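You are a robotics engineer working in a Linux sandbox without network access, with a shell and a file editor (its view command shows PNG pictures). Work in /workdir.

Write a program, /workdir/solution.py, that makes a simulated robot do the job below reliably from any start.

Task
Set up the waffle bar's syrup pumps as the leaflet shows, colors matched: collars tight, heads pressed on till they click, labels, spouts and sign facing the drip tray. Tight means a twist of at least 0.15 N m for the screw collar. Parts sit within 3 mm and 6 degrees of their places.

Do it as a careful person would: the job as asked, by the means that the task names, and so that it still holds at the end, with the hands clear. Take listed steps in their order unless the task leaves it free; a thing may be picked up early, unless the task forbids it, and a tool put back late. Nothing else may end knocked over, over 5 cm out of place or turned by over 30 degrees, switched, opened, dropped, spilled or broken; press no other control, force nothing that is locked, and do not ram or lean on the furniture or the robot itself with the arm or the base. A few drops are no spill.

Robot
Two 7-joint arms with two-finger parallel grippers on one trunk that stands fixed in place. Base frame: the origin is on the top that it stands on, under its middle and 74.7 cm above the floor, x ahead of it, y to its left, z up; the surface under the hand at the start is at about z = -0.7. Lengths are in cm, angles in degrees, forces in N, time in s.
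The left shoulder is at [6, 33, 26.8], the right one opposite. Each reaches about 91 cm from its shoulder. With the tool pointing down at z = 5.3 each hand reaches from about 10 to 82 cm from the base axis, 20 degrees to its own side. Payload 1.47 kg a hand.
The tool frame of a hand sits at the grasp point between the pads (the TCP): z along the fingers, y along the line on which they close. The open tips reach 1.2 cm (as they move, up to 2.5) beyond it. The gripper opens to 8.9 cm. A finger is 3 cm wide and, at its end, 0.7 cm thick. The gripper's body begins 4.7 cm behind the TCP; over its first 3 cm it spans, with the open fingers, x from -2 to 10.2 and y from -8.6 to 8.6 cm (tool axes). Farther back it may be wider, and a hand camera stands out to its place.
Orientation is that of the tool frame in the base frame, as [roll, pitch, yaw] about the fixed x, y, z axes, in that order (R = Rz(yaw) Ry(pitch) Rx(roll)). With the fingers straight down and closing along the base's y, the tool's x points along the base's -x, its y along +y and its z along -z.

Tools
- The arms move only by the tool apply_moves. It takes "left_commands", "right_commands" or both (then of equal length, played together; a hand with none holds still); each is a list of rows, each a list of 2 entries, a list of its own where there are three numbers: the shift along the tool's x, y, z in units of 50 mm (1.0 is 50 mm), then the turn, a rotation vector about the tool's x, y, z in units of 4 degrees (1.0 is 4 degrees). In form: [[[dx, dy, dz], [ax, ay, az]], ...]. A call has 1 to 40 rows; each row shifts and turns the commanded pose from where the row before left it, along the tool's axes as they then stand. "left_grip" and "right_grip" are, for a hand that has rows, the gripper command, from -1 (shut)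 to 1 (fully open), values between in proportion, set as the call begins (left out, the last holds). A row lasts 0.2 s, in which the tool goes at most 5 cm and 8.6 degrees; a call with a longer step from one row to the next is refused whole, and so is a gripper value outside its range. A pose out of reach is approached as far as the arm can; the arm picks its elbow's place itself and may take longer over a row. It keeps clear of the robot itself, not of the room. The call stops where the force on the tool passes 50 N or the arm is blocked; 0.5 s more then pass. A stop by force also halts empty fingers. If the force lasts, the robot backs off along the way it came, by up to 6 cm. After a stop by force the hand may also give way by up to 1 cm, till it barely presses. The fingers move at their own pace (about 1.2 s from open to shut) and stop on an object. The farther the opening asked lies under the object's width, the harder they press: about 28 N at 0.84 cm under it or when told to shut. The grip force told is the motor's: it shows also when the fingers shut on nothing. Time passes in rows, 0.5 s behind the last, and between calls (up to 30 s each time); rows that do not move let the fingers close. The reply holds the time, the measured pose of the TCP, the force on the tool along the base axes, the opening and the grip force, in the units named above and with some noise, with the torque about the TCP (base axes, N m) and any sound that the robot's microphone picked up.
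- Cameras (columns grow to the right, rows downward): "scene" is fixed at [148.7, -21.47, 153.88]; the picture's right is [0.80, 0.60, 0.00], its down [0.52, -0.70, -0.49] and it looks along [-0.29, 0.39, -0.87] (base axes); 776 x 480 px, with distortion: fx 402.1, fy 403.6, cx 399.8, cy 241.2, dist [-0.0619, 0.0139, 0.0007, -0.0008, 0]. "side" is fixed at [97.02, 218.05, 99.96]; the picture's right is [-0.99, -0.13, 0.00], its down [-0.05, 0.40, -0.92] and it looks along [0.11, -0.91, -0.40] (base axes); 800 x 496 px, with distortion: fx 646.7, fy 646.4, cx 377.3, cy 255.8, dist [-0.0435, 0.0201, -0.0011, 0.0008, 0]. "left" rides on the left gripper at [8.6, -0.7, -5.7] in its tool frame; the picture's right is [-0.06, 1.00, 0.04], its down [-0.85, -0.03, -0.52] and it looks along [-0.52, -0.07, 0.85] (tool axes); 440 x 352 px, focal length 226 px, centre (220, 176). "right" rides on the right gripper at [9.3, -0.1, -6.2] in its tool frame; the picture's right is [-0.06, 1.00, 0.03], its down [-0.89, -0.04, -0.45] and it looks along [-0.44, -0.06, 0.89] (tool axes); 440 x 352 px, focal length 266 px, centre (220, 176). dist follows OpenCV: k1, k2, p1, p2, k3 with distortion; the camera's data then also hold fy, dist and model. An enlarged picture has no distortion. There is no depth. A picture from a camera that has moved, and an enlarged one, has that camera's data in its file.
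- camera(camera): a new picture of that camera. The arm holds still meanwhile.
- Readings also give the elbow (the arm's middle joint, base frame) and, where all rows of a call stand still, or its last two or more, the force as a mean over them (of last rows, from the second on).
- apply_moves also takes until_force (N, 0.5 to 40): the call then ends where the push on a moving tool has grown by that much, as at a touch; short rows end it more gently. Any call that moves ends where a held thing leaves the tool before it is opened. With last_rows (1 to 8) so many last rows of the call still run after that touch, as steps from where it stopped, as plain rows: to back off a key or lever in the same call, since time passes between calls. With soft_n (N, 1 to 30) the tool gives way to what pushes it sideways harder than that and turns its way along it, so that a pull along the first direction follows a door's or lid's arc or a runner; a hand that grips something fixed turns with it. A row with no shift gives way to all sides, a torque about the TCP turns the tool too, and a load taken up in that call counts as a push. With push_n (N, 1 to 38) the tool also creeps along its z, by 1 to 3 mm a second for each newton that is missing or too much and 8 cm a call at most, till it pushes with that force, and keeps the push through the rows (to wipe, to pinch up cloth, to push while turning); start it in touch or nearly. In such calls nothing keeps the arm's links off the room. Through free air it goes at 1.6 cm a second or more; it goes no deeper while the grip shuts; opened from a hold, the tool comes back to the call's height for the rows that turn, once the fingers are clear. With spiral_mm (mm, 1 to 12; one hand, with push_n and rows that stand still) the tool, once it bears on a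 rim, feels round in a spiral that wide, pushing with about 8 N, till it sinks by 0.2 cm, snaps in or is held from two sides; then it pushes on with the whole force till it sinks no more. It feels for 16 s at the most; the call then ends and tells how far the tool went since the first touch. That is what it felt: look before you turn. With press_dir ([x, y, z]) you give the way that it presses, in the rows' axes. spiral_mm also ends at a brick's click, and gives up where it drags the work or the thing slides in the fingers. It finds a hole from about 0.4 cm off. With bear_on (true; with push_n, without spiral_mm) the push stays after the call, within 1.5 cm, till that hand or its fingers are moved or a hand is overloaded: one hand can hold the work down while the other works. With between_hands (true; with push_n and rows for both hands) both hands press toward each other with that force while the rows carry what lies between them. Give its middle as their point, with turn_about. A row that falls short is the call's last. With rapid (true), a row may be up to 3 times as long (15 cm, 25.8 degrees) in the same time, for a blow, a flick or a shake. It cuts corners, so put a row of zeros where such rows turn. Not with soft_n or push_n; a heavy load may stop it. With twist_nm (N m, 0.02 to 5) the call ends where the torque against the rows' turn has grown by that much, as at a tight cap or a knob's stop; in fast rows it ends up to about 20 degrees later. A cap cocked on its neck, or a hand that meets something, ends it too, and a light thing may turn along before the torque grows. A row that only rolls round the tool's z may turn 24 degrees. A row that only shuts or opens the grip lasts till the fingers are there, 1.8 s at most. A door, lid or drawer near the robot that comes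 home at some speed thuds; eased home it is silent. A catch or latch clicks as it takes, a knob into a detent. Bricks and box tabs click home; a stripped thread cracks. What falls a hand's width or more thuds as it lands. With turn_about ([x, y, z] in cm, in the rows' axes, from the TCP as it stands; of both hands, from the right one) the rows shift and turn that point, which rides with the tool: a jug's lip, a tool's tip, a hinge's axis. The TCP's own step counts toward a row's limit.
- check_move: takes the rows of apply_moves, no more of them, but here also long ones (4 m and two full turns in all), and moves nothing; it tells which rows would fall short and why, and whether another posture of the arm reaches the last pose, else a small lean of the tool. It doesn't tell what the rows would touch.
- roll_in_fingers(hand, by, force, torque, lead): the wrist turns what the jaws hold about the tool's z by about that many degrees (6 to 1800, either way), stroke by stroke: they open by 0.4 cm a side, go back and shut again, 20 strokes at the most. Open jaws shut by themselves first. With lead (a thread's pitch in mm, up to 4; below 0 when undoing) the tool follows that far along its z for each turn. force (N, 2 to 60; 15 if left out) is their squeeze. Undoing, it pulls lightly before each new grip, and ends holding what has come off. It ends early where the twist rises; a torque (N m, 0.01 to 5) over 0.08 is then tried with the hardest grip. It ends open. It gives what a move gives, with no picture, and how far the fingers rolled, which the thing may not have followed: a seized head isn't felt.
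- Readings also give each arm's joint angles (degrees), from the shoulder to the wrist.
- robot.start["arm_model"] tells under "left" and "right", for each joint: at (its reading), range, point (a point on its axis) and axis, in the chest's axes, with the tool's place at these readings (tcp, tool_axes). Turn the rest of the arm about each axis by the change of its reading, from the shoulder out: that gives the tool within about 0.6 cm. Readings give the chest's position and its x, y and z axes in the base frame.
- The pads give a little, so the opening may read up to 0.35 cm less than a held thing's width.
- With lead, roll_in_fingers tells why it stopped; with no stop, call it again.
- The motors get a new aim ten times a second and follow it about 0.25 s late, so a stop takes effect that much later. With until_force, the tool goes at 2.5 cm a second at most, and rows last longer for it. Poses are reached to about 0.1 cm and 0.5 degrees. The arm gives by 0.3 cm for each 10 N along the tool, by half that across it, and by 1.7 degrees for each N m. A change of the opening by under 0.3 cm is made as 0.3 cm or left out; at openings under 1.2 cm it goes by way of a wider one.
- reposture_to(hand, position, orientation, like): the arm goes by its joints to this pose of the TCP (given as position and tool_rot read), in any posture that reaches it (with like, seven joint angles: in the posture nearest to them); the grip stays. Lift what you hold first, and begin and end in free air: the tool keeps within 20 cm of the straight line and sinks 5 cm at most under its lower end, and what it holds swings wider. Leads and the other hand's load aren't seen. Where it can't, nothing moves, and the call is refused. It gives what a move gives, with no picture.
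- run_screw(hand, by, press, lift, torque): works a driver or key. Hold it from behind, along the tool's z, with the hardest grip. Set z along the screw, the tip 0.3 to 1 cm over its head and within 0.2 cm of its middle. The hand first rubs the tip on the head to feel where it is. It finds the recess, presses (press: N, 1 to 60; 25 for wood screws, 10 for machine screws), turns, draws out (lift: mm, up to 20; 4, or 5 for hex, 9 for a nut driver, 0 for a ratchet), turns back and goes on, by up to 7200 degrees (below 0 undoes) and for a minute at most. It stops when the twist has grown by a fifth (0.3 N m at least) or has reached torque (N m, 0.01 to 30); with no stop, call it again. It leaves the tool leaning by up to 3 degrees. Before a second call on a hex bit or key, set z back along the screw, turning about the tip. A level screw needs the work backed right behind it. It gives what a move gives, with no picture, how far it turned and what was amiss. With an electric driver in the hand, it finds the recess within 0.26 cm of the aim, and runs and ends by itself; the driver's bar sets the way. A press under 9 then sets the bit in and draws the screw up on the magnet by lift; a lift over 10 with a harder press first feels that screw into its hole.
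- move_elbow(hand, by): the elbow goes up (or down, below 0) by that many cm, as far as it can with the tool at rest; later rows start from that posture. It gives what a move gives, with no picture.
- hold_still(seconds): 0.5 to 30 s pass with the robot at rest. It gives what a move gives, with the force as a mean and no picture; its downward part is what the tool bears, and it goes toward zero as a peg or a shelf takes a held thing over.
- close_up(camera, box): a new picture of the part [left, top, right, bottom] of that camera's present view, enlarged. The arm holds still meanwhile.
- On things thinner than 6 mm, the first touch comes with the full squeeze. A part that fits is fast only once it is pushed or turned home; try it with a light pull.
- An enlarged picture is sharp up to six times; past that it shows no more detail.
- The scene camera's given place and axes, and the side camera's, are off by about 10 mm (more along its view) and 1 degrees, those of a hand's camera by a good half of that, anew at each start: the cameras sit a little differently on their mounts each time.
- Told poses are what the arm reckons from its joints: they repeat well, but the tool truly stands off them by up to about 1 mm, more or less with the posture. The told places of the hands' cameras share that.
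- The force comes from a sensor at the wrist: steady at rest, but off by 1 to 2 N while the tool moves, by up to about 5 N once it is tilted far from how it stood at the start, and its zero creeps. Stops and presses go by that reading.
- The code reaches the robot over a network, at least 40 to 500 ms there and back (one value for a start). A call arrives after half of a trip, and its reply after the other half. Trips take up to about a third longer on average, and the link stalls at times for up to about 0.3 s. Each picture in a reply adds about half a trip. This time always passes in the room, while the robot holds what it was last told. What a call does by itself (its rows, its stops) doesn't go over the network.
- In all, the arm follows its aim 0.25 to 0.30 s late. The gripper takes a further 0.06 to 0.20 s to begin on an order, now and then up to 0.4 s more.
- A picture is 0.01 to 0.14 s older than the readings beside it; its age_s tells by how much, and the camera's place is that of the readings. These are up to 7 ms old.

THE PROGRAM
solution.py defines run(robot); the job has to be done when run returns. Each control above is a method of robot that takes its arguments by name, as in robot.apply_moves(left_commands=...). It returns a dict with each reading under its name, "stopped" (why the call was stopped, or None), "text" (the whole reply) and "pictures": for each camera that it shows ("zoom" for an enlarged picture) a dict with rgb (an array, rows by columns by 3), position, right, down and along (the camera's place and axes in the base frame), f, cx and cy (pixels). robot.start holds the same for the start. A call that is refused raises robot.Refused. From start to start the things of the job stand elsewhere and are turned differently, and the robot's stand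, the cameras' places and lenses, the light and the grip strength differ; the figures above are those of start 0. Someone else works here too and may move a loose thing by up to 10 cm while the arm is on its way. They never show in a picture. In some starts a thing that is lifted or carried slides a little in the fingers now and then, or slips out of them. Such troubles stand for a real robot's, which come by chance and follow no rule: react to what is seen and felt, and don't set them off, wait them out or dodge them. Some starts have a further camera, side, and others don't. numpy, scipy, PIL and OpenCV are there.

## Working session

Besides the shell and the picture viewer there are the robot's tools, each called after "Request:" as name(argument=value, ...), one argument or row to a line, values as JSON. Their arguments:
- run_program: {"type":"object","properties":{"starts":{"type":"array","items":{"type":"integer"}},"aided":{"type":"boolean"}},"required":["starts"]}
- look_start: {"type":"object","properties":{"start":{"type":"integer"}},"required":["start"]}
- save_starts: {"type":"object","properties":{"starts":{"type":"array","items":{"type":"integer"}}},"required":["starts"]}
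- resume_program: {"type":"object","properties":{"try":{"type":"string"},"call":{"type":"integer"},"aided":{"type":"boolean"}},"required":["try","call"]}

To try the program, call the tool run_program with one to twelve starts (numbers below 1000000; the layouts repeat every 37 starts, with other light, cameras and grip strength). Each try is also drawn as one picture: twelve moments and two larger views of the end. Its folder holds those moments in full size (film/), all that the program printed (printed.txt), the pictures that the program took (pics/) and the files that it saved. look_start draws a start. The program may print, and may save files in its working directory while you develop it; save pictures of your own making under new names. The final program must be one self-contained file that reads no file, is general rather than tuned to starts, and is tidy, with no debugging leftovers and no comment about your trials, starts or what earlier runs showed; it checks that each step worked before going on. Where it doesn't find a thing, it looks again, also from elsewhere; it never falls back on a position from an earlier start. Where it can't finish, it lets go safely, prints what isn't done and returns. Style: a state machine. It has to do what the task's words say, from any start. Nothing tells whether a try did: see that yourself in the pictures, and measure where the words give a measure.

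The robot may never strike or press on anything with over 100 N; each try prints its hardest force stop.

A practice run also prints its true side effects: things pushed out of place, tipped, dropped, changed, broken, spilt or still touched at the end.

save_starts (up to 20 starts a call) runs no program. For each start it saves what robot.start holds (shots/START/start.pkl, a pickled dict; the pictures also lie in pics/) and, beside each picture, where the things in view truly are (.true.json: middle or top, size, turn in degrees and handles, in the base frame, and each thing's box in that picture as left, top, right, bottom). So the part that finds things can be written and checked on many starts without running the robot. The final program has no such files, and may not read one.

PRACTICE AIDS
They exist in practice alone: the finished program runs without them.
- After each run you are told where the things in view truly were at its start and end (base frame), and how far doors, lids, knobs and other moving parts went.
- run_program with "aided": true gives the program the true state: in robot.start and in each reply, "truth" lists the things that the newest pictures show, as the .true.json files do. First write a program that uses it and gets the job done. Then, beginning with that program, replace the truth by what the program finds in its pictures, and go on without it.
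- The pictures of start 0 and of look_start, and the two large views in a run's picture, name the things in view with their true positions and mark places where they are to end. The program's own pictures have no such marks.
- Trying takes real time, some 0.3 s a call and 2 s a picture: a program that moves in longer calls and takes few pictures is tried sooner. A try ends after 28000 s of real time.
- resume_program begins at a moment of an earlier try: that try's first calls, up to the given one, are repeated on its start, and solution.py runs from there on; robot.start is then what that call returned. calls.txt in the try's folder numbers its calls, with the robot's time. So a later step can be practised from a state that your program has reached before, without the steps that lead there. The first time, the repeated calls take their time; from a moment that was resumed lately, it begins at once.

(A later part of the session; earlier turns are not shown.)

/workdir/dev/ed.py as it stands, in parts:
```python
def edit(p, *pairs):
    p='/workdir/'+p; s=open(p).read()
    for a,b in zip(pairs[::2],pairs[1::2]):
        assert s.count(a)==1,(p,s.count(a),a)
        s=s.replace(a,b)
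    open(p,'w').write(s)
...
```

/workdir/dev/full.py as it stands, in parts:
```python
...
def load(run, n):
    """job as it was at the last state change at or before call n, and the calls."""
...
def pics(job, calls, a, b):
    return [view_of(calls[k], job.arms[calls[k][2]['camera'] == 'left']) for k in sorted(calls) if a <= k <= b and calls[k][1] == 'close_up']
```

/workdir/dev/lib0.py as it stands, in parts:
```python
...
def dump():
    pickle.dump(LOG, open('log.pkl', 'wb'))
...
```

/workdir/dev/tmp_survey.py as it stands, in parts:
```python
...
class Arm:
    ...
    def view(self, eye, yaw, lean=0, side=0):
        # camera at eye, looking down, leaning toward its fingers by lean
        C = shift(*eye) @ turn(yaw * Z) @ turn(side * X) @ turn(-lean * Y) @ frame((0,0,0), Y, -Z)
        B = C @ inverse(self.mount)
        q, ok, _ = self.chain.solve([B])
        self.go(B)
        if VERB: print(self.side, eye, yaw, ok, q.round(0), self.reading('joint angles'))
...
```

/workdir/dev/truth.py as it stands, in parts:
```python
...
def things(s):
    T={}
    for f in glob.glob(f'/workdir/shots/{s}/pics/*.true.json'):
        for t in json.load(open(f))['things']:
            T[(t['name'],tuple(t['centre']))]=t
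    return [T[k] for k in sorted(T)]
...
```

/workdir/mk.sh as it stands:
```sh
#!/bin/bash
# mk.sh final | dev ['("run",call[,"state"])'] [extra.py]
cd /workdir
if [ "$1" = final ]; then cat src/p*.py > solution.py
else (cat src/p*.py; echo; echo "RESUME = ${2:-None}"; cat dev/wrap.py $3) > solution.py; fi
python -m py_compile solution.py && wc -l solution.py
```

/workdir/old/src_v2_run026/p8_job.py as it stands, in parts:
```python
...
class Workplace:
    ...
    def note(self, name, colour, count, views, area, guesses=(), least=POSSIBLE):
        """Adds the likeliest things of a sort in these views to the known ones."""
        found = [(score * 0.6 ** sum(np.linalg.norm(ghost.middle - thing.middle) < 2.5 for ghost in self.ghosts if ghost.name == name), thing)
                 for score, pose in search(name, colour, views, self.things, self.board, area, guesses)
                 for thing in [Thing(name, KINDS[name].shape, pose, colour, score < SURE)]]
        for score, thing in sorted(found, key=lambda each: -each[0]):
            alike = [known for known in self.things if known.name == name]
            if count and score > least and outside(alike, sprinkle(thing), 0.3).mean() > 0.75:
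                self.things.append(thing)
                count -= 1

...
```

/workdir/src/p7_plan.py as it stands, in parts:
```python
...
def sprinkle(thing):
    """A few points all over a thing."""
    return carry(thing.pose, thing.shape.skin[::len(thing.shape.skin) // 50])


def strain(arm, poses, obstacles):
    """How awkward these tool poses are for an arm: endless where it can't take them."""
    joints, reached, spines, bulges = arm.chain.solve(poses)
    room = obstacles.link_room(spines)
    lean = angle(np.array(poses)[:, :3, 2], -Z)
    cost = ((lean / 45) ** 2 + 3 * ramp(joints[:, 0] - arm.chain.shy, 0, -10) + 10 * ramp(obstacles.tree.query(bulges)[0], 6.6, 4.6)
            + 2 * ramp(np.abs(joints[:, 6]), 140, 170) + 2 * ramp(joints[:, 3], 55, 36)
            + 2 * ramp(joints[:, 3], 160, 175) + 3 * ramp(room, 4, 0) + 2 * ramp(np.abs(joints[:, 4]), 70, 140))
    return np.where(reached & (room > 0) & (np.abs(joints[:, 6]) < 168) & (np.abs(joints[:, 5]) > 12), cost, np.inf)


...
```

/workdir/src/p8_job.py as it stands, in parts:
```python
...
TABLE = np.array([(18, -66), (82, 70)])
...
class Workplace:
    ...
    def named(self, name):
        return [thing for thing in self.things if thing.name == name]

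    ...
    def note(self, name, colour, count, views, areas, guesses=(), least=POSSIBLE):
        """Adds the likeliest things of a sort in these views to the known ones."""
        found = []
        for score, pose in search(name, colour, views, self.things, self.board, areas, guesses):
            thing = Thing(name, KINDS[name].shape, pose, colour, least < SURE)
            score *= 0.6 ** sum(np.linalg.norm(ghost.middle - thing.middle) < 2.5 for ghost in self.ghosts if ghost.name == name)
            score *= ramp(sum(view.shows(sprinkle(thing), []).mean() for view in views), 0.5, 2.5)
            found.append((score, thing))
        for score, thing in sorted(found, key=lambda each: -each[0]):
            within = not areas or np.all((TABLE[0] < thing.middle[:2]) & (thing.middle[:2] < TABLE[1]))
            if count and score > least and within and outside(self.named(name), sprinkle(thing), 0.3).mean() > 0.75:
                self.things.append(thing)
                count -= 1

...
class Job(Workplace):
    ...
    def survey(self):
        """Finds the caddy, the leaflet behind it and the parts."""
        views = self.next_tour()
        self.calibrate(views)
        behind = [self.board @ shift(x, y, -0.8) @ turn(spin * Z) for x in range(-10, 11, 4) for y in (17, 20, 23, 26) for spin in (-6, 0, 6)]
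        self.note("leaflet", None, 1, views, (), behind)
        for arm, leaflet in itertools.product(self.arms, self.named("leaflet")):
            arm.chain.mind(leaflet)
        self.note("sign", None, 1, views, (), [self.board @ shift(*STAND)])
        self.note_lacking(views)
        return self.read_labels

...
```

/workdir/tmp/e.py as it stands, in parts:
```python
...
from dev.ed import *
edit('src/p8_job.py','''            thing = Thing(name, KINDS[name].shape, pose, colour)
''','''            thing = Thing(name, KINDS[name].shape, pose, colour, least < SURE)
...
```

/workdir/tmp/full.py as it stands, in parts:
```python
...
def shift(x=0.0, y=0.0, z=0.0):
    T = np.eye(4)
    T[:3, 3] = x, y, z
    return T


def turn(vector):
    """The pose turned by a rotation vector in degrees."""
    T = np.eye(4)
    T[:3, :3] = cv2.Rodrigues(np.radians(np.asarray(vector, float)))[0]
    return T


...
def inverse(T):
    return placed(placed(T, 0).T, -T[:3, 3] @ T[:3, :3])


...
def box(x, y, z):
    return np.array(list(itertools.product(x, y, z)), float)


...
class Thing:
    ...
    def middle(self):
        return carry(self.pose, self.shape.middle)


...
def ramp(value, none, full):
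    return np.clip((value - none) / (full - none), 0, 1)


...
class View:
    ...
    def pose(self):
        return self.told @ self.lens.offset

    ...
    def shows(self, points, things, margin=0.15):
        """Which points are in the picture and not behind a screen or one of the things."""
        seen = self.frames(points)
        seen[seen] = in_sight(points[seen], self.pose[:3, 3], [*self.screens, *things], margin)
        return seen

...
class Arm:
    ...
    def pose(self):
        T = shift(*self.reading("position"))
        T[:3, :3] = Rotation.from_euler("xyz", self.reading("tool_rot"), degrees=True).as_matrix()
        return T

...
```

```bash
cd /workdir && cat src/p2_shapes.py; cat dev/ed.py
```

```text
# ------------------------------------------------------------------ shapes

def box(x, y, z):
    return np.array(list(itertools.product(x, y, z)), float)


def lathe(*rings, sides=24):
    """The corners of a round body; each ring is a radius and a height."""
    a = np.arange(sides) * 2 * np.pi / sides
    return np.vstack([np.column_stack([r * np.cos(a), r * np.sin(a), np.full(sides, z)]) for r, z in rings])


def loop(x, y, z, rounding=0.0):
    """A level rectangle with these half sides and its corners rounded."""
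    a = np.radians([0, 30, 60, 90] if rounding else [0])
    quarter = np.column_stack([x - rounding + rounding * np.cos(a), y - rounding + rounding * np.sin(a)])
    flat = np.vstack([quarter, quarter[::-1] * [-1, 1], -quarter, quarter[::-1] * [1, -1]])
    return np.column_stack([flat, np.full(len(flat), z)])


def rod(start, end, radius):
    start, end = np.array(start, float), np.array(end, float)
    return carry(frame(start, X, end - start), lathe((radius, 0), (radius, np.linalg.norm(end - start)), sides=12))


def dots(starts, ends, grain):
    """Evenly spread points on line segments, and the segment of each."""
    reached = np.concatenate([[0], np.cumsum(np.linalg.norm(ends - starts, axis=1))])
    at = np.interp(np.arange(grain / 2, reached[-1], grain), reached, np.arange(len(reached)))
    which = at.astype(int)
    return starts[which] + (at - which)[:, None] * (ends - starts)[which], which


class Shape:
    """A union of convex solids, each given as (paint, corners), and closed lines drawn on them."""

    def __init__(self, solids, lines=(), grain=0.25):
        planes, edges, skin, paints = [], [], [], []
        for paint, corners in solids:
            hull = ConvexHull(corners)
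            planes.append(np.unique(hull.equations.round(6), axis=0))
            normals = hull.equations[:, :3]
            for i, k in itertools.product(range(len(normals)), range(3)):
                j = hull.neighbors[i, k]
                if i < j and paint != "vague" and normals[i] @ normals[j] < 0.9999:
                    edges.append([*corners[np.delete(hull.simplices[i], k)], normals[i], normals[j]])
            skin.append(self.cover(corners[hull.simplices], 1.3 * grain))
            paints += [paint] * len(skin[-1])
        for line in lines:
            edges += [[a, b, Z, -Z] for a, b in zip(line, np.roll(line, 1, axis=0))]
        edges = np.array(edges)
        self.planes = np.vstack(planes)
        self.firsts = np.cumsum([0] + [len(p) for p in planes[:-1]])
        self.solids = [corners for _, corners in solids]
        self.corners = np.vstack(self.solids)
        self.middle = (self.corners.min(0) + self.corners.max(0)) / 2
        self.radius = np.linalg.norm(self.corners - self.middle, axis=1).max()
        self.points, which = dots(edges[:, 0], edges[:, 1], grain)
        self.tangents, self.faces = unit(edges[which, 1] - edges[which, 0]), edges[which, 2:]
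        self.sharp = angle(self.faces[:, 0], self.faces[:, 1]) > 35
        outer = self.distance(np.vstack(skin)) > -0.01
        self.skin, self.paints = np.vstack(skin)[outer], np.array(paints)[outer]

    @staticmethod
    def cover(triangles, grain):
        """Points about a grain apart on these triangles."""
        area = np.linalg.norm(np.cross(triangles[:, 1] - triangles[:, 0], triangles[:, 2] - triangles[:, 0]), axis=1)
        chance = np.random.default_rng(0)
        which = chance.choice(len(area), int(4 * area.sum() / grain ** 2) + 20, p=area / area.sum())
        points = np.einsum("nk,nkd->nd", chance.dirichlet([0.6] * 3, len(which)), triangles[which])
        points = np.vstack([triangles.reshape(-1, 3), points])
        return points[np.unique(np.floor(points / grain), axis=0, return_index=True)[1]]

    def traced(self, points, tangents):
        """A copy that has only these edge points, and hides none of them."""
        trace = copy.copy(self)
        trace.points, trace.tangents, trace.planes = points, tangents, self.planes + [0, 0, 0, self.radius]
        trace.faces, trace.sharp = np.tile([Z, -Z], (len(points), 1, 1)), np.ones(len(points), bool)
        return trace

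    def distance(self, points):
        """How far outside these points are, at least."""
        heights = self.planes[:, :3] @ points.T + self.planes[:, 3:]
        return np.maximum.reduceat(heights, self.firsts).min(0)

    def stray(self, A, B):
        """How far its corners get apart between two poses."""
        return np.linalg.norm(carry(A, self.corners) - carry(B, self.corners), axis=1).max()

    def hides(self, points, eye, margin):
        """Which points the shape, grown by the margin, hides from the eye."""
        near = self.planes[:, :3] @ points.T + self.planes[:, 3:] - margin
        far = (self.planes[:, :3] @ eye + self.planes[:, 3] - margin)[:, None]
        crossing = near / (near - far + 1e-12)
        enter = np.maximum.reduceat(np.where(near > 0, np.where(far > 0, 2, crossing), 0), self.firsts)
        leave = np.minimum.reduceat(np.where((near < 0) & (far > 0), crossing, 1), self.firsts)
        return (enter < leave).any(0)


def reach_of_tips(width):
    """How far the fingertips stand beyond the TCP at this opening."""
    return np.sqrt(5.2 ** 2 - (width / 2 - 1) ** 2) - 2.8


@functools.lru_cache(maxsize=None)
def gripper(width, whole):
    """The fingers at this opening, in the tool frame; if whole, with the body and its camera."""
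    tip, y = reach_of_tips(width), width / 2 + 0.06
    out, back = (np.interp(width, [0, 2, 4, 8.9], v) for v in ([5.1, 6.05, 6.85, 8.5], [-3.9, -4.3, -4.9, -6.9]))
    solids = [("black", np.vstack([box((-1.5, 1.5), (y, y + 0.7), (tip - 3.9, tip - 0.15)),
                                   box((-1.35, 1.35), (y, y + 0.7), [tip])])),
              ("black", box((-0.8, 0.8), (y + 0.6, y + 1.27), (tip - 3.9, tip - 0.85))),
              ("vague", box((-1.4, 1.4), (y + 0.1, y + 1.6), (tip - 5.2, tip - 3.9))),
              ("vague", np.vstack([box((-0.7, 0.7), (y + 0.3, y + 1.7), [tip - 4.3]),
                                   box((-0.7, 0.7), [out], (back, back - 1)), box((-0.7, 0.7), (1, 5), [-9])]))]
    solids += [(paint, corners * [1, -1, 1]) for paint, corners in solids]
    if whole:
        solids += [("vague", np.vstack([box((-2.6, 2.6), (-5, 5), [-4.7]), box((-3.9, 3.9), (-5, 5), (-14, -20))])),
                   ("vague", box((6.9, 11.3), (-2.3, 2.3), (-10.3, -5.9))),
                   ("vague", np.vstack([box((7, 9), (-1, 1), [-8]), box((2, 4.5), (-1, 1), [-13])])),
                   ("vague", box((-5.8, -3), (-2.5, 2.5), (-12, -8.2)))]
    return Shape(solids, grain=1.0 if whole else 0.3)


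def hand(width, whole=True):
    return gripper(round(max(float(width), 0.0), 1), whole)


COLOURS = ("red", "orange", "blue")
POCKETS, SLOT, RECESS, STAND = (-8.5, 0.0, 8.5), (16.75, 0.0), (0.0, -7.92), (-31.5, 0.55, 0.4)
TUBES = [(x, 0.45, 0) for x in (24.5, 31.0, 37.5)]

CADDY = Shape([("brown", box((-13, 20.5), (-4, 4), (0, 3.8))), ("brown", box((-13, 13), (-11.7, -3.9), (0, 1.38)))],
              [loop(2.82, 2.82, 3.8) + [x, 0, 0] for x in POCKETS]
              + [loop(2.9, 0.5, 3.8) + [*SLOT, 0], loop(12.15, 2.83, 1.38) + [*RECESS, 0]], grain=0.6)
BOARD = Shape([("wood", box((-38, 44), (-28, 6), (-0.8, 0)))], grain=1.0)
HOLDERS = Shape([("wood", lathe((1.65, 0), (1.65, 6.55)) + tube) for tube in TUBES]
                + [("wood", box((-35.4, -27.6), (-0.9, 2.0), (0, 1.65)))], grain=0.3)
PEDESTAL = Shape([("vague", lathe((7, -27), (7, 2), sides=12))], [loop(1, 1, 0)], grain=1.5)
LEAFLET = Shape([("white", np.vstack([box((-21, 21), (-9.65, 9.65), (0, 0.57)), box((-21, 21), (5.3, 6.3), [26.5])]))], grain=1.0)

TRAY = Shape([("vague", np.vstack([loop(12, 2.69, z, 0.46) for z in (0, 1.74)]))],
             [loop(12, 2.69, 1.75, 0.46), loop(11.73, 2.42, 1.78, 0.2)], grain=0.4)
SLITS = np.linspace(-11.04, 11.04, 24)
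GRATE = Shape([("vague", box((-12, 12), (-2.7, 2.7), (0.6, 1.34))), ("vague", box((-11.6, 11.6), (-2.3, 2.3), (0, 0.6)))],
              [loop(11.98, 2.66, 1.35)] + [loop(0.2, 1.7, 1.35, 0.19) + [x, 0, 0] for x in SLITS], grain=0.4)
SIGN = Shape([("wood", box((-2.8, 2.8), (-0.4, 0.4), (0, 10)))], grain=0.3)
CROCK = Shape([("cream", np.vstack([loop(2.68, 2.68, z, 0.6) for z in (0, 6.6)])),
               ("colour", np.vstack([loop(2.68, 2.68, 6.6, 0.6), loop(2.68, 2.68, 6.75, 0.6), loop(1.98, 1.98, 7.42, 0.6)])),
               ("cream", lathe((1.4, 7.42), (1.4, 9)))], [lathe((0.84, 9))], grain=0.3)
BARREL = Shape([("white", lathe((0.3, 0), (0.3, 2.75), sides=12)), ("white", lathe((0.3, 2.75), (0.8, 3.6), (0.8, 6.6))),
                ("white", lathe((1.35, 6.6), (1.35, 6.88))), ("white", lathe((0.7, 6.88), (0.7, 8.75))),
                ("steel", lathe((0.36, 8.75), (0.36, 10.2), sides=12))], grain=0.2)
COLLAR = Shape([("black", lathe((1.87, 0), (1.87, 1.56)))], [lathe((0.74, 1.56)), lathe((1.56, 0))], grain=0.2)
HEAD = Shape([("colour", lathe((0.9, 0), (0.9, 1.45))), ("colour", lathe((1.37, 1.45), (1.37, 2.45))),
              ("colour", rod((0, -1.2, 1.96), (0, -4.65, 1.96), 0.33)), ("colour", rod((0, -4.5, 1.96), (0, -5.1, 1.22), 0.32))],
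             grain=0.2)
def edit(p, *pairs):
    p='/workdir/'+p; s=open(p).read()
    for a,b in zip(pairs[::2],pairs[1::2]):
        assert s.count(a)==1,(p,s.count(a),a)
        s=s.replace(a,b)
    open(p,'w').write(s)
def method(p, name, new):
    """replace a def (any indent) by name"""
    import re
    p='/workdir/'+p; s=open(p).read()
    ms=list(re.finditer(r'^( *)def %s\('%name,s,re.M)); assert len(ms)==1,(name,len(ms))
    m=ms[0]; e=re.compile(r'\n+(?= {0,%d}\S)|\n*\Z'%len(m[1])).search(s,m.end())
    open(p,'w').write(s[:m.start()]+new.strip('\n')+s[e.start():])
```

```bash
cd /workdir && cat > tmp/e1.py <<'E'
from dev.ed import *
edit('src/p8_job.py',
"""            score *= ramp(sum(view.shows(sprinkle(thing), []).mean() for view in views), 0.5, 2.5)
""","""            if areas:
                score *= ramp(sum(view.shows(sprinkle(thing), []).mean() for view in views), 0.5, 2.5)
                score *= np.all((TABLE[0] < thing.middle[:2]) & (thing.middle[:2] < TABLE[1]))
""",
"""            within = not areas or np.all((TABLE[0] < thing.middle[:2]) & (thing.middle[:2] < TABLE[1]))
            if count and score > least and within and outside""","""            if count and score > least and outside""")
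edit('src/p7_plan.py',"[0], 6.6, 4.6)","[0], 7.6, 5.2)")
E
PYTHONPATH=. python tmp/e1.py
cat > dev/t_leaf2.py <<'E'
"""redo the leaflet search on recorded views; compare the kept pose with the truth"""
from dev.full import *
for f in sorted(glob.glob('runs/'+sys.argv[1])):
    r=f.split('/')[1]; out=[]
    with open(f+'/calls.pkl','rb') as h:
        for _ in range(70): out.append(pickle.load(h))
    with open(f+'/states.pkl','rb') as h: sts=[pickle.load(h) for _ in range(3)]
    import dev.full as F
    rec=F.records; F.records=lambda p: out if 'calls' in p else sts
    n=sts[1]['n']; job,calls,st=load(r,n); F.records=rec
    V=pics(job,calls,1,n)[-16:]; t0=time.process_time()
    T=[t for c in out if isinstance(c[3],dict) for t in c[3].get('truth') or [] if 'leaflet' in t['name']][0]
    old=job.named('leaflet')
    job.things=job.things[:2]; job.calibrate=lambda v: None; job.note_lacking=lambda v: None; job.next_tour=lambda: V; job.survey()
    def e(l): return f"{(l[0].pose[:2,3]-T['centre'][:2]).round(1)} {np.degrees(np.arctan2(l[0].pose[1,0],l[0].pose[0,0]))-T['yaw']:.1f}" if l else 'none'
    L=inverse(job.board)@shift(*T['centre'])@turn(T['yaw']*Z)
    print(r,'old',e(old),'new',e(job.named('leaflet')),'local',L[:2,3].round(1),round(np.degrees(np.arctan2(L[1,0],L[0,0])),1),[a.chain.shy for a in job.arms],f'{time.process_time()-t0:.0f}s',flush=True)
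E
export OMP_NUM_THREADS=1; (python -m dev.t_leaf2 '030*' > tmp/a.txt 2>&1 &) ; python -m dev.t_leaf2 '031*'; sleep 5; cat tmp/a.txt
```

```text
Traceback (most recent call last):
  File "/workdir/dev/t_leaf2.py", line 12, in <module>
    T=[t for c in out if isinstance(c[3],dict) for t in c[3].get('truth') or [] if 'leaflet' in t['name']][0]
      ~~~~~~~~~~~~~~~~~~~~~~~~~~~~~~~~~~~~~~~~~~~~~~~~~~~~~~~~~~~~~~~~~~~~~~~~~~~~~~~~~~~~~~~~~~~~~~~~~~~~^^^
IndexError: list index out of range
```

```bash
cd /workdir && cat dev/truth.py; cat tmp/a.txt; ls runs/031_start324; grep -i leaflet runs/031_start324/*.txt | head -5
```

```text
import json,glob,pickle,numpy as np
def things(s):
    T={}
    for f in glob.glob(f'/workdir/shots/{s}/pics/*.true.json'):
        for t in json.load(open(f))['things']:
            T[(t['name'],tuple(t['centre']))]=t
    return [T[k] for k in sorted(T)]
def start(s): return pickle.load(open(f'/workdir/shots/{s}/start.pkl','rb'))
030_start307 old [-0.1  0. ] 0.1 new [-0.1  0. ] 0.1 local [-1.3 23.1] -1.9 [6.0, -90.0] 6s
calls.pkl
calls.txt
film
film.png
pics
printed.txt
solution.py
states.pkl
trace.txt
runs/031_start324/trace.txt:  34  search leaflet  [1.47, 0.95, 0.68, 0.66] [21.25 -5.88  0.17] z[-0.  0.  1.] yaw93.0  6.5s
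```

```bash
cd /workdir && pkill -f t_leaf2; sed -i "s/^    T=\[t for c in out.*/    from dev.truth import things as tth; T=([t for c in out if isinstance(c[3],dict) for t in c[3].get('truth') or [] if 'leaflet' in t['name']]+[t for t in tth(int(r.split('start')[1])%37) if 'leaflet' in t['name']])[0]/" dev/t_leaf2.py
export OMP_NUM_THREADS=1; (python -m dev.t_leaf2 '030*' > tmp/a.txt 2>&1 &) ; python -m dev.t_leaf2 '031*'; sleep 5; cat tmp/a.txt
```

```text
Traceback (most recent call last):
  File "/workdir/dev/t_leaf2.py", line 12, in <module>
    from dev.truth import things as tth; T=([t for c in out if isinstance(c[3],dict) for t in c[3].get('truth') or [] if 'leaflet' in t['name']]+[t for t in tth(int(r.split('start')[1])%37) if 'leaflet' in t['name']])[0]
                                           ~~~~~~~~~~~~~~~~~~~~~~~~~~~~~~~~~~~~~~~~~~~~~~~~~~~~~~~~~~~~~~~~~~~~~~~~~~~~~~~~~~~~~~~~~~~~~~~~~~~~~~~~~~~~~~~~~~~~~~~~~~~~~~~~~~~~~~~~~~~~~~~~~~~~~~~~~~~~~~~~~~~~~~~~~~~~~~^^^
IndexError: list index out of range
```

```bash
cd /workdir && pkill -f t_leaf2; python - <<'E'
from dev.truth import things
import pickle,glob
for s in range(37):
    print(s,[(t['name'],t['centre'],t['yaw']) for t in things(s) if 'leaf' in t['name']])
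E
cat > tmp/q.py <<'E'
import pickle,glob
L={}
for f in sorted(glob.glob('runs/02[6-9]_*')+glob.glob('runs/03*_*')):
    with open(f+'/calls.pkl','rb') as h:
        while True:
            try: c=pickle.load(h)
            except Exception: break
            T=[t for t in (c[3].get('truth') or []) if 'leaflet' in t['name']] if isinstance(c[3],dict) else []
            if T: L[f[5:]]=T[0]; break
pickle.dump(L,open('tmp/leaf.pkl','wb')); print(len(L))
E
python tmp/q.py
```

```text
0 []
1 []
2 []
3 []
4 []
5 [('syrup bar leaflet', [20.6, -0.5, 12.4], 82.0)]
6 []
7 [('syrup bar leaflet', [19.5, -2.3, 12.8], 91.0)]
8 [('syrup bar leaflet', [23.5, 12.0, 12.4], 83.0)]
9 []
10 []
11 [('syrup bar leaflet', [17.4, -1.3, 12.6], 89.0)]
12 [('syrup bar leaflet', [22.5, -0.3, 12.5], 97.0)]
13 []
14 []
15 [('syrup bar leaflet', [19.1, 1.1, 13.0], 98.0)]
16 [('syrup bar leaflet', [22.7, -9.8, 13.0], 92.0)]
17 []
18 []
19 []
20 []
21 [('syrup bar leaflet', [18.9, 3.9, 12.6], 79.0)]
22 [('syrup bar leaflet', [20.8, 1.0, 12.9], 82.0)]
23 [('syrup bar leaflet', [20.6, -2.4, 13.0], 90.0)]
24 []
25 []
26 [('syrup bar leaflet', [22.4, 0.4, 12.9], 83.0)]
27 []
28 []
29 [('syrup bar leaflet', [24.5, 10.0, 12.4], 90.0)]
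30 [('syrup bar leaflet', [25.6, -5.5, 13.2], 93.0)]
31 []
32 [('syrup bar leaflet', [20.5, 0.8, 13.1], 92.0)]
33 []
34 []
35 []
36 [('syrup bar leaflet', [21.2, 6.7, 12.4], 87.0)]
71
```

```bash
cd /workdir && sed -i "s/^    from dev.truth import things as tth.*/    T=pickle.load(open('tmp\/leaf.pkl','rb')).get(r)\n    if not T: continue/" dev/t_leaf2.py
export OMP_NUM_THREADS=1; (python -m dev.t_leaf2 '030*' > tmp/a.txt 2>&1 &) ; python -m dev.t_leaf2 '031*'; sleep 10; cat tmp/a.txt
```

```text
031_start324 old [-0.1 -0.1] 0.0 new [-0.1 -0.1] 0.0 local [ 5.4 22.4] 0.4 [-27.0, -90.0] 6s
031_start330 old [5.5 0.9] -5.7 new [-0.1 -0. ] -0.0 local [-5.7 21.2] 5.6 [-90.0, 0.0] 5s
031_start333 old [-0.2 -0. ] -0.2 new [-0.2 -0. ] -0.2 local [-2.5 21.9] 5.2 [-90.0, -9.0] 6s
031_start334 old [-0.1  0.1] -0.3 new [-0.1  0. ] -0.3 local [ 5.5 22.2] 4.0 [-90.0, -6.0] 5s
031_start335 old [-0.1 -0. ] 0.0 new [-0.1 -0. ] 0.0 local [-2.  20.5] -0.8 [-90.0, -3.0] 5s
031_start337 old [-0.1  0. ] -0.1 new [-0.1  0. ] -0.1 local [ 1.  23.5] 2.9 [-90.0, -15.0] 6s
031_start338 old [-0.   0.1] -0.3 new [-0.   0.1] -0.3 local [ 2.3 21.5] -7.0 [-6.0, -90.0] 5s
031_start340 old [-0.1  0.1] 0.2 new [-0.1  0.1] 0.2 local [-7.7 20.6] 2.5 [-9.0, -90.0] 5s
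031_start342 old [-0.2  0. ] -0.5 new [-0.2  0. ] -0.5 local [ 3.7 19.6] -0.3 [-90.0, -90.0] 6s
031_start343 old [-0.1 -0.1] 0.6 new [-0.1 -0.1] 0.6 local [ 2.6 22.1] 6.0 [-90.0, 15.0] 6s
031_start345 old [-0.1 -0. ] -0.2 new [-0.1 -0. ] -0.2 local [ 7.7 21.7] 7.5 [-90.0, -90.0] 6s
031_start352 old [-0.1 -0. ] -0.1 new [-0.1 -0. ] -0.1 local [-0.8 22. ] 3.3 [-27.0, 9.0] 5s
030_start307 old [-0.1  0. ] 0.1 new [-0.1  0. ] 0.1 local [-1.3 23.1] -1.9 [6.0, -90.0] 5s
030_start308 old [-0.1 -0.1] -0.2 new [-0.1 -0.1] -0.2 local [ 7.7 21.7] 7.6 [-90.0, -90.0] 6s
030_start310 old [-0.1  0.1] 0.3 new [-0.1  0.1] 0.3 local [-0.  22.6] -3.4 [-90.0, -33.0] 6s
030_start311 old [-0.2 -0.1] -0.5 new [-0.2 -0.1] -0.5 local [ 6.7 23. ] 8.0 [-90.0, 6.0] 5s
030_start312 old [-0.2 -0. ] 0.0 new [-0.2 -0. ] 0.0 local [ 0.7 18.2] -0.1 [-33.0, -90.0] 5s
030_start314 old [-0. -0.] 0.3 new [-0. -0.] 0.3 local [ 4.1 23.1] -0.6 [-90.0, 15.0] 5s
030_start316 old [ 5.1 -8.3] 2.3 new [-0.9  3.1] -0.3 local [ 0.9 20.2] -2.4 [-90.0, 15.0] 5s
030_start317 old [-0.1  0. ] 0.1 new [-0.1  0. ] 0.1 local [ 8.  22.5] -4.2 [-90.0, -30.0] 6s
030_start318 old [-0.1 -0. ] 0.2 new [-0.1 -0. ] 0.2 local [ 3.7 21.8] -7.0 [-90.0, -90.0] 6s
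030_start319 old [-0.1 -0.1] -0.3 new [-0.1 -0.1] -0.4 local [-1.6 20.7] -1.3 [-15.0, -90.0] 6s
030_start321 old [-0.1 -0. ] -0.5 new [-0.1 -0. ] -0.5 local [ 7.2 22.4] 2.1 [-90.0, 0.0] 5s
030_start323 old [-0.2 -0. ] 0.4 new [-0.2 -0. ] 0.4 local [10.2 19.1] 3.4 [-90.0, -9.0] 5s
```

```bash
cd /workdir && cat > tmp/e1.py <<'E'
from dev.ed import *
edit('src/p8_job.py',
"""        behind = [self.board @ shift(x, y, -0.8) @ turn(spin * Z) for x in range(-10, 11, 4) for y in (17, 20, 23, 26) for spin in (-6, 0, 6)]
""","""        behind = [self.board @ shift(x, y, -0.8) @ turn(spin * Z) for x, y, spin in box(range(-12, 13, 3), range(17, 26, 2), (-6, -2, 2, 6))]
""")
E
PYTHONPATH=. python tmp/e1.py
export OMP_NUM_THREADS=1; (python -m dev.t_leaf2 '030*' > tmp/a.txt 2>&1 &) ; python -m dev.t_leaf2 '029*'; sleep 10; cat tmp/a.txt
```

```text
029_start259 old [-0.1 -0.1] -0.3 new [-0.1 -0.1] -0.3 local [-2.4 21.9] 5.2 [-90.0, -12.0] 15s
029_start260 old [-0.1  0. ] -0.3 new [-0.1  0. ] -0.3 local [ 5.6 22.2] 4.0 [-90.0, -6.0] 13s
029_start261 old [-0.1  0. ] 0.1 new [-0.2  0. ] 0.1 local [-2.1 20.4] -0.9 [-90.0, -3.0] 12s
029_start262 old [-0.2  0. ] -0.4 new [-0.2  0. ] -0.4 local [ 6.7 20.2] 3.1 [-9.0, 9.0] 12s
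029_start263 old [-0.1  0. ] -0.0 new [-0.1  0. ] -0.0 local [ 1.1 23.4] 2.9 [-90.0, -15.0] 13s
029_start264 old [-0.2  0. ] -0.4 new [-0.2  0. ] -0.4 local [ 2.3 21.4] -7.0 [-6.0, -90.0] 12s
029_start265 old [-0.1  0. ] 0.2 new [-0.1  0. ] 0.2 local [ 7.4 17.8] 0.5 [-90.0, -90.0] 12s
029_start266 old [-0.2 -0.1] 0.3 new [-0.2 -0.1] 0.3 local [-7.6 20.5] 2.4 [-9.0, -90.0] 12s
029_start267 old [-0.1  0.2] -0.3 new [-0.1  0.2] -0.3 local [ 5.6 20.5] -3.5 [-90.0, -57.0] 13s
029_start268 old [-0.2  0. ] -0.5 new [-0.2  0. ] -0.5 local [ 3.7 19.6] -0.3 [-90.0, -90.0] 13s
029_start269 old [-0.1 -0.2] 0.4 new [-0.1 -0.2] 0.4 local [ 2.6 22.1] 6.1 [-90.0, 15.0] 13s
029_start278 old [-0.1 -0. ] 0.0 new [-0.1 -0. ] 0.0 local [-0.9 22. ] 3.3 [-27.0, 9.0] 12s
030_start307 old [-0.1  0. ] 0.1 new [-0.1  0. ] 0.1 local [-1.3 23.1] -1.9 [6.0, -90.0] 13s
030_start308 old [-0.1 -0.1] -0.2 new [-0.1 -0.1] -0.2 local [ 7.7 21.7] 7.6 [-90.0, -90.0] 14s
030_start310 old [-0.1  0.1] 0.3 new [-0.1  0.1] 0.3 local [-0.  22.6] -3.4 [-90.0, -33.0] 13s
030_start311 old [-0.2 -0.1] -0.5 new [-0.2 -0.1] -0.5 local [ 6.7 23. ] 8.0 [-90.0, 6.0] 13s
030_start312 old [-0.2 -0. ] 0.0 new [-0.2 -0. ] 0.0 local [ 0.7 18.2] -0.1 [-33.0, -90.0] 13s
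030_start314 old [-0. -0.] 0.3 new [-0. -0.] 0.3 local [ 4.1 23.1] -0.6 [-90.0, 15.0] 12s
030_start316 old [ 5.1 -8.3] 2.3 new [-0.9  3.1] -0.3 local [ 0.9 20.2] -2.4 [-90.0, 15.0] 11s
030_start317 old [-0.1  0. ] 0.1 new [-0.1  0. ] 0.1 local [ 8.  22.5] -4.2 [-90.0, -30.0] 13s
030_start318 old [-0.1 -0. ] 0.2 new [-0.1 -0. ] 0.2 local [ 3.7 21.8] -7.0 [-90.0, -90.0] 13s
030_start319 old [-0.1 -0.1] -0.3 new [-0.1 -0.1] -0.3 local [-1.6 20.7] -1.3 [-12.0, -90.0] 12s
030_start321 old [-0.1 -0. ] -0.5 new [-0.1  0. ] -0.5 local [ 7.2 22.4] 2.1 [-90.0, 0.0] 13s
030_start323 old [-0.2 -0. ] 0.4 new [-0.2 -0. ] 0.4 local [10.2 19.1] 3.4 [-90.0, -9.0] 12s
```

```bash
cd /workdir && python -c "
import pickle
L=pickle.load(open('tmp/leaf.pkl','rb'))
for k,v in L.items():
    if int(k.split('start')[1])%37==20: print(k,v['centre'],v['yaw'])
"; cat > tmp/e1.py <<'E'
from dev.ed import *
edit('src/p8_job.py',"box(range(-12, 13, 3), range(17, 26, 2), (-6, -2, 2, 6))","box(range(-10, 11, 4), range(17, 27, 3), (-6, 0, 6))")
E
PYTHONPATH=. python tmp/e1.py; export OMP_NUM_THREADS=1; (python -m dev.fake 9 > tmp/a.txt 2>&1 &); python -m dev.fake 3 | tail; sleep 20; tail tmp/a.txt
```

```text
030_start316 [17.5, -0.3, 12.9] 92.0
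orange pump's head: the caddy is not where it was
The syrup pumps are set up.
mem 249 calls 625 pics 192 real 151s cpu 148s
The syrup pumps are set up.
mem 250 calls 638 pics 194 real 156s cpu 152s
```

```bash
cd /workdir && cp -r src old/src_v2_run032 && ./mk.sh dev None && grep -c "x_drop\|DROP" solution.py; wc -l solution.py; df -h . | tail -1; du -sh runs
```

```text
2027 solution.py
0
2027 solution.py
/dev/vda        252G  9.2G   73G  12% /
7.4G	runs
```

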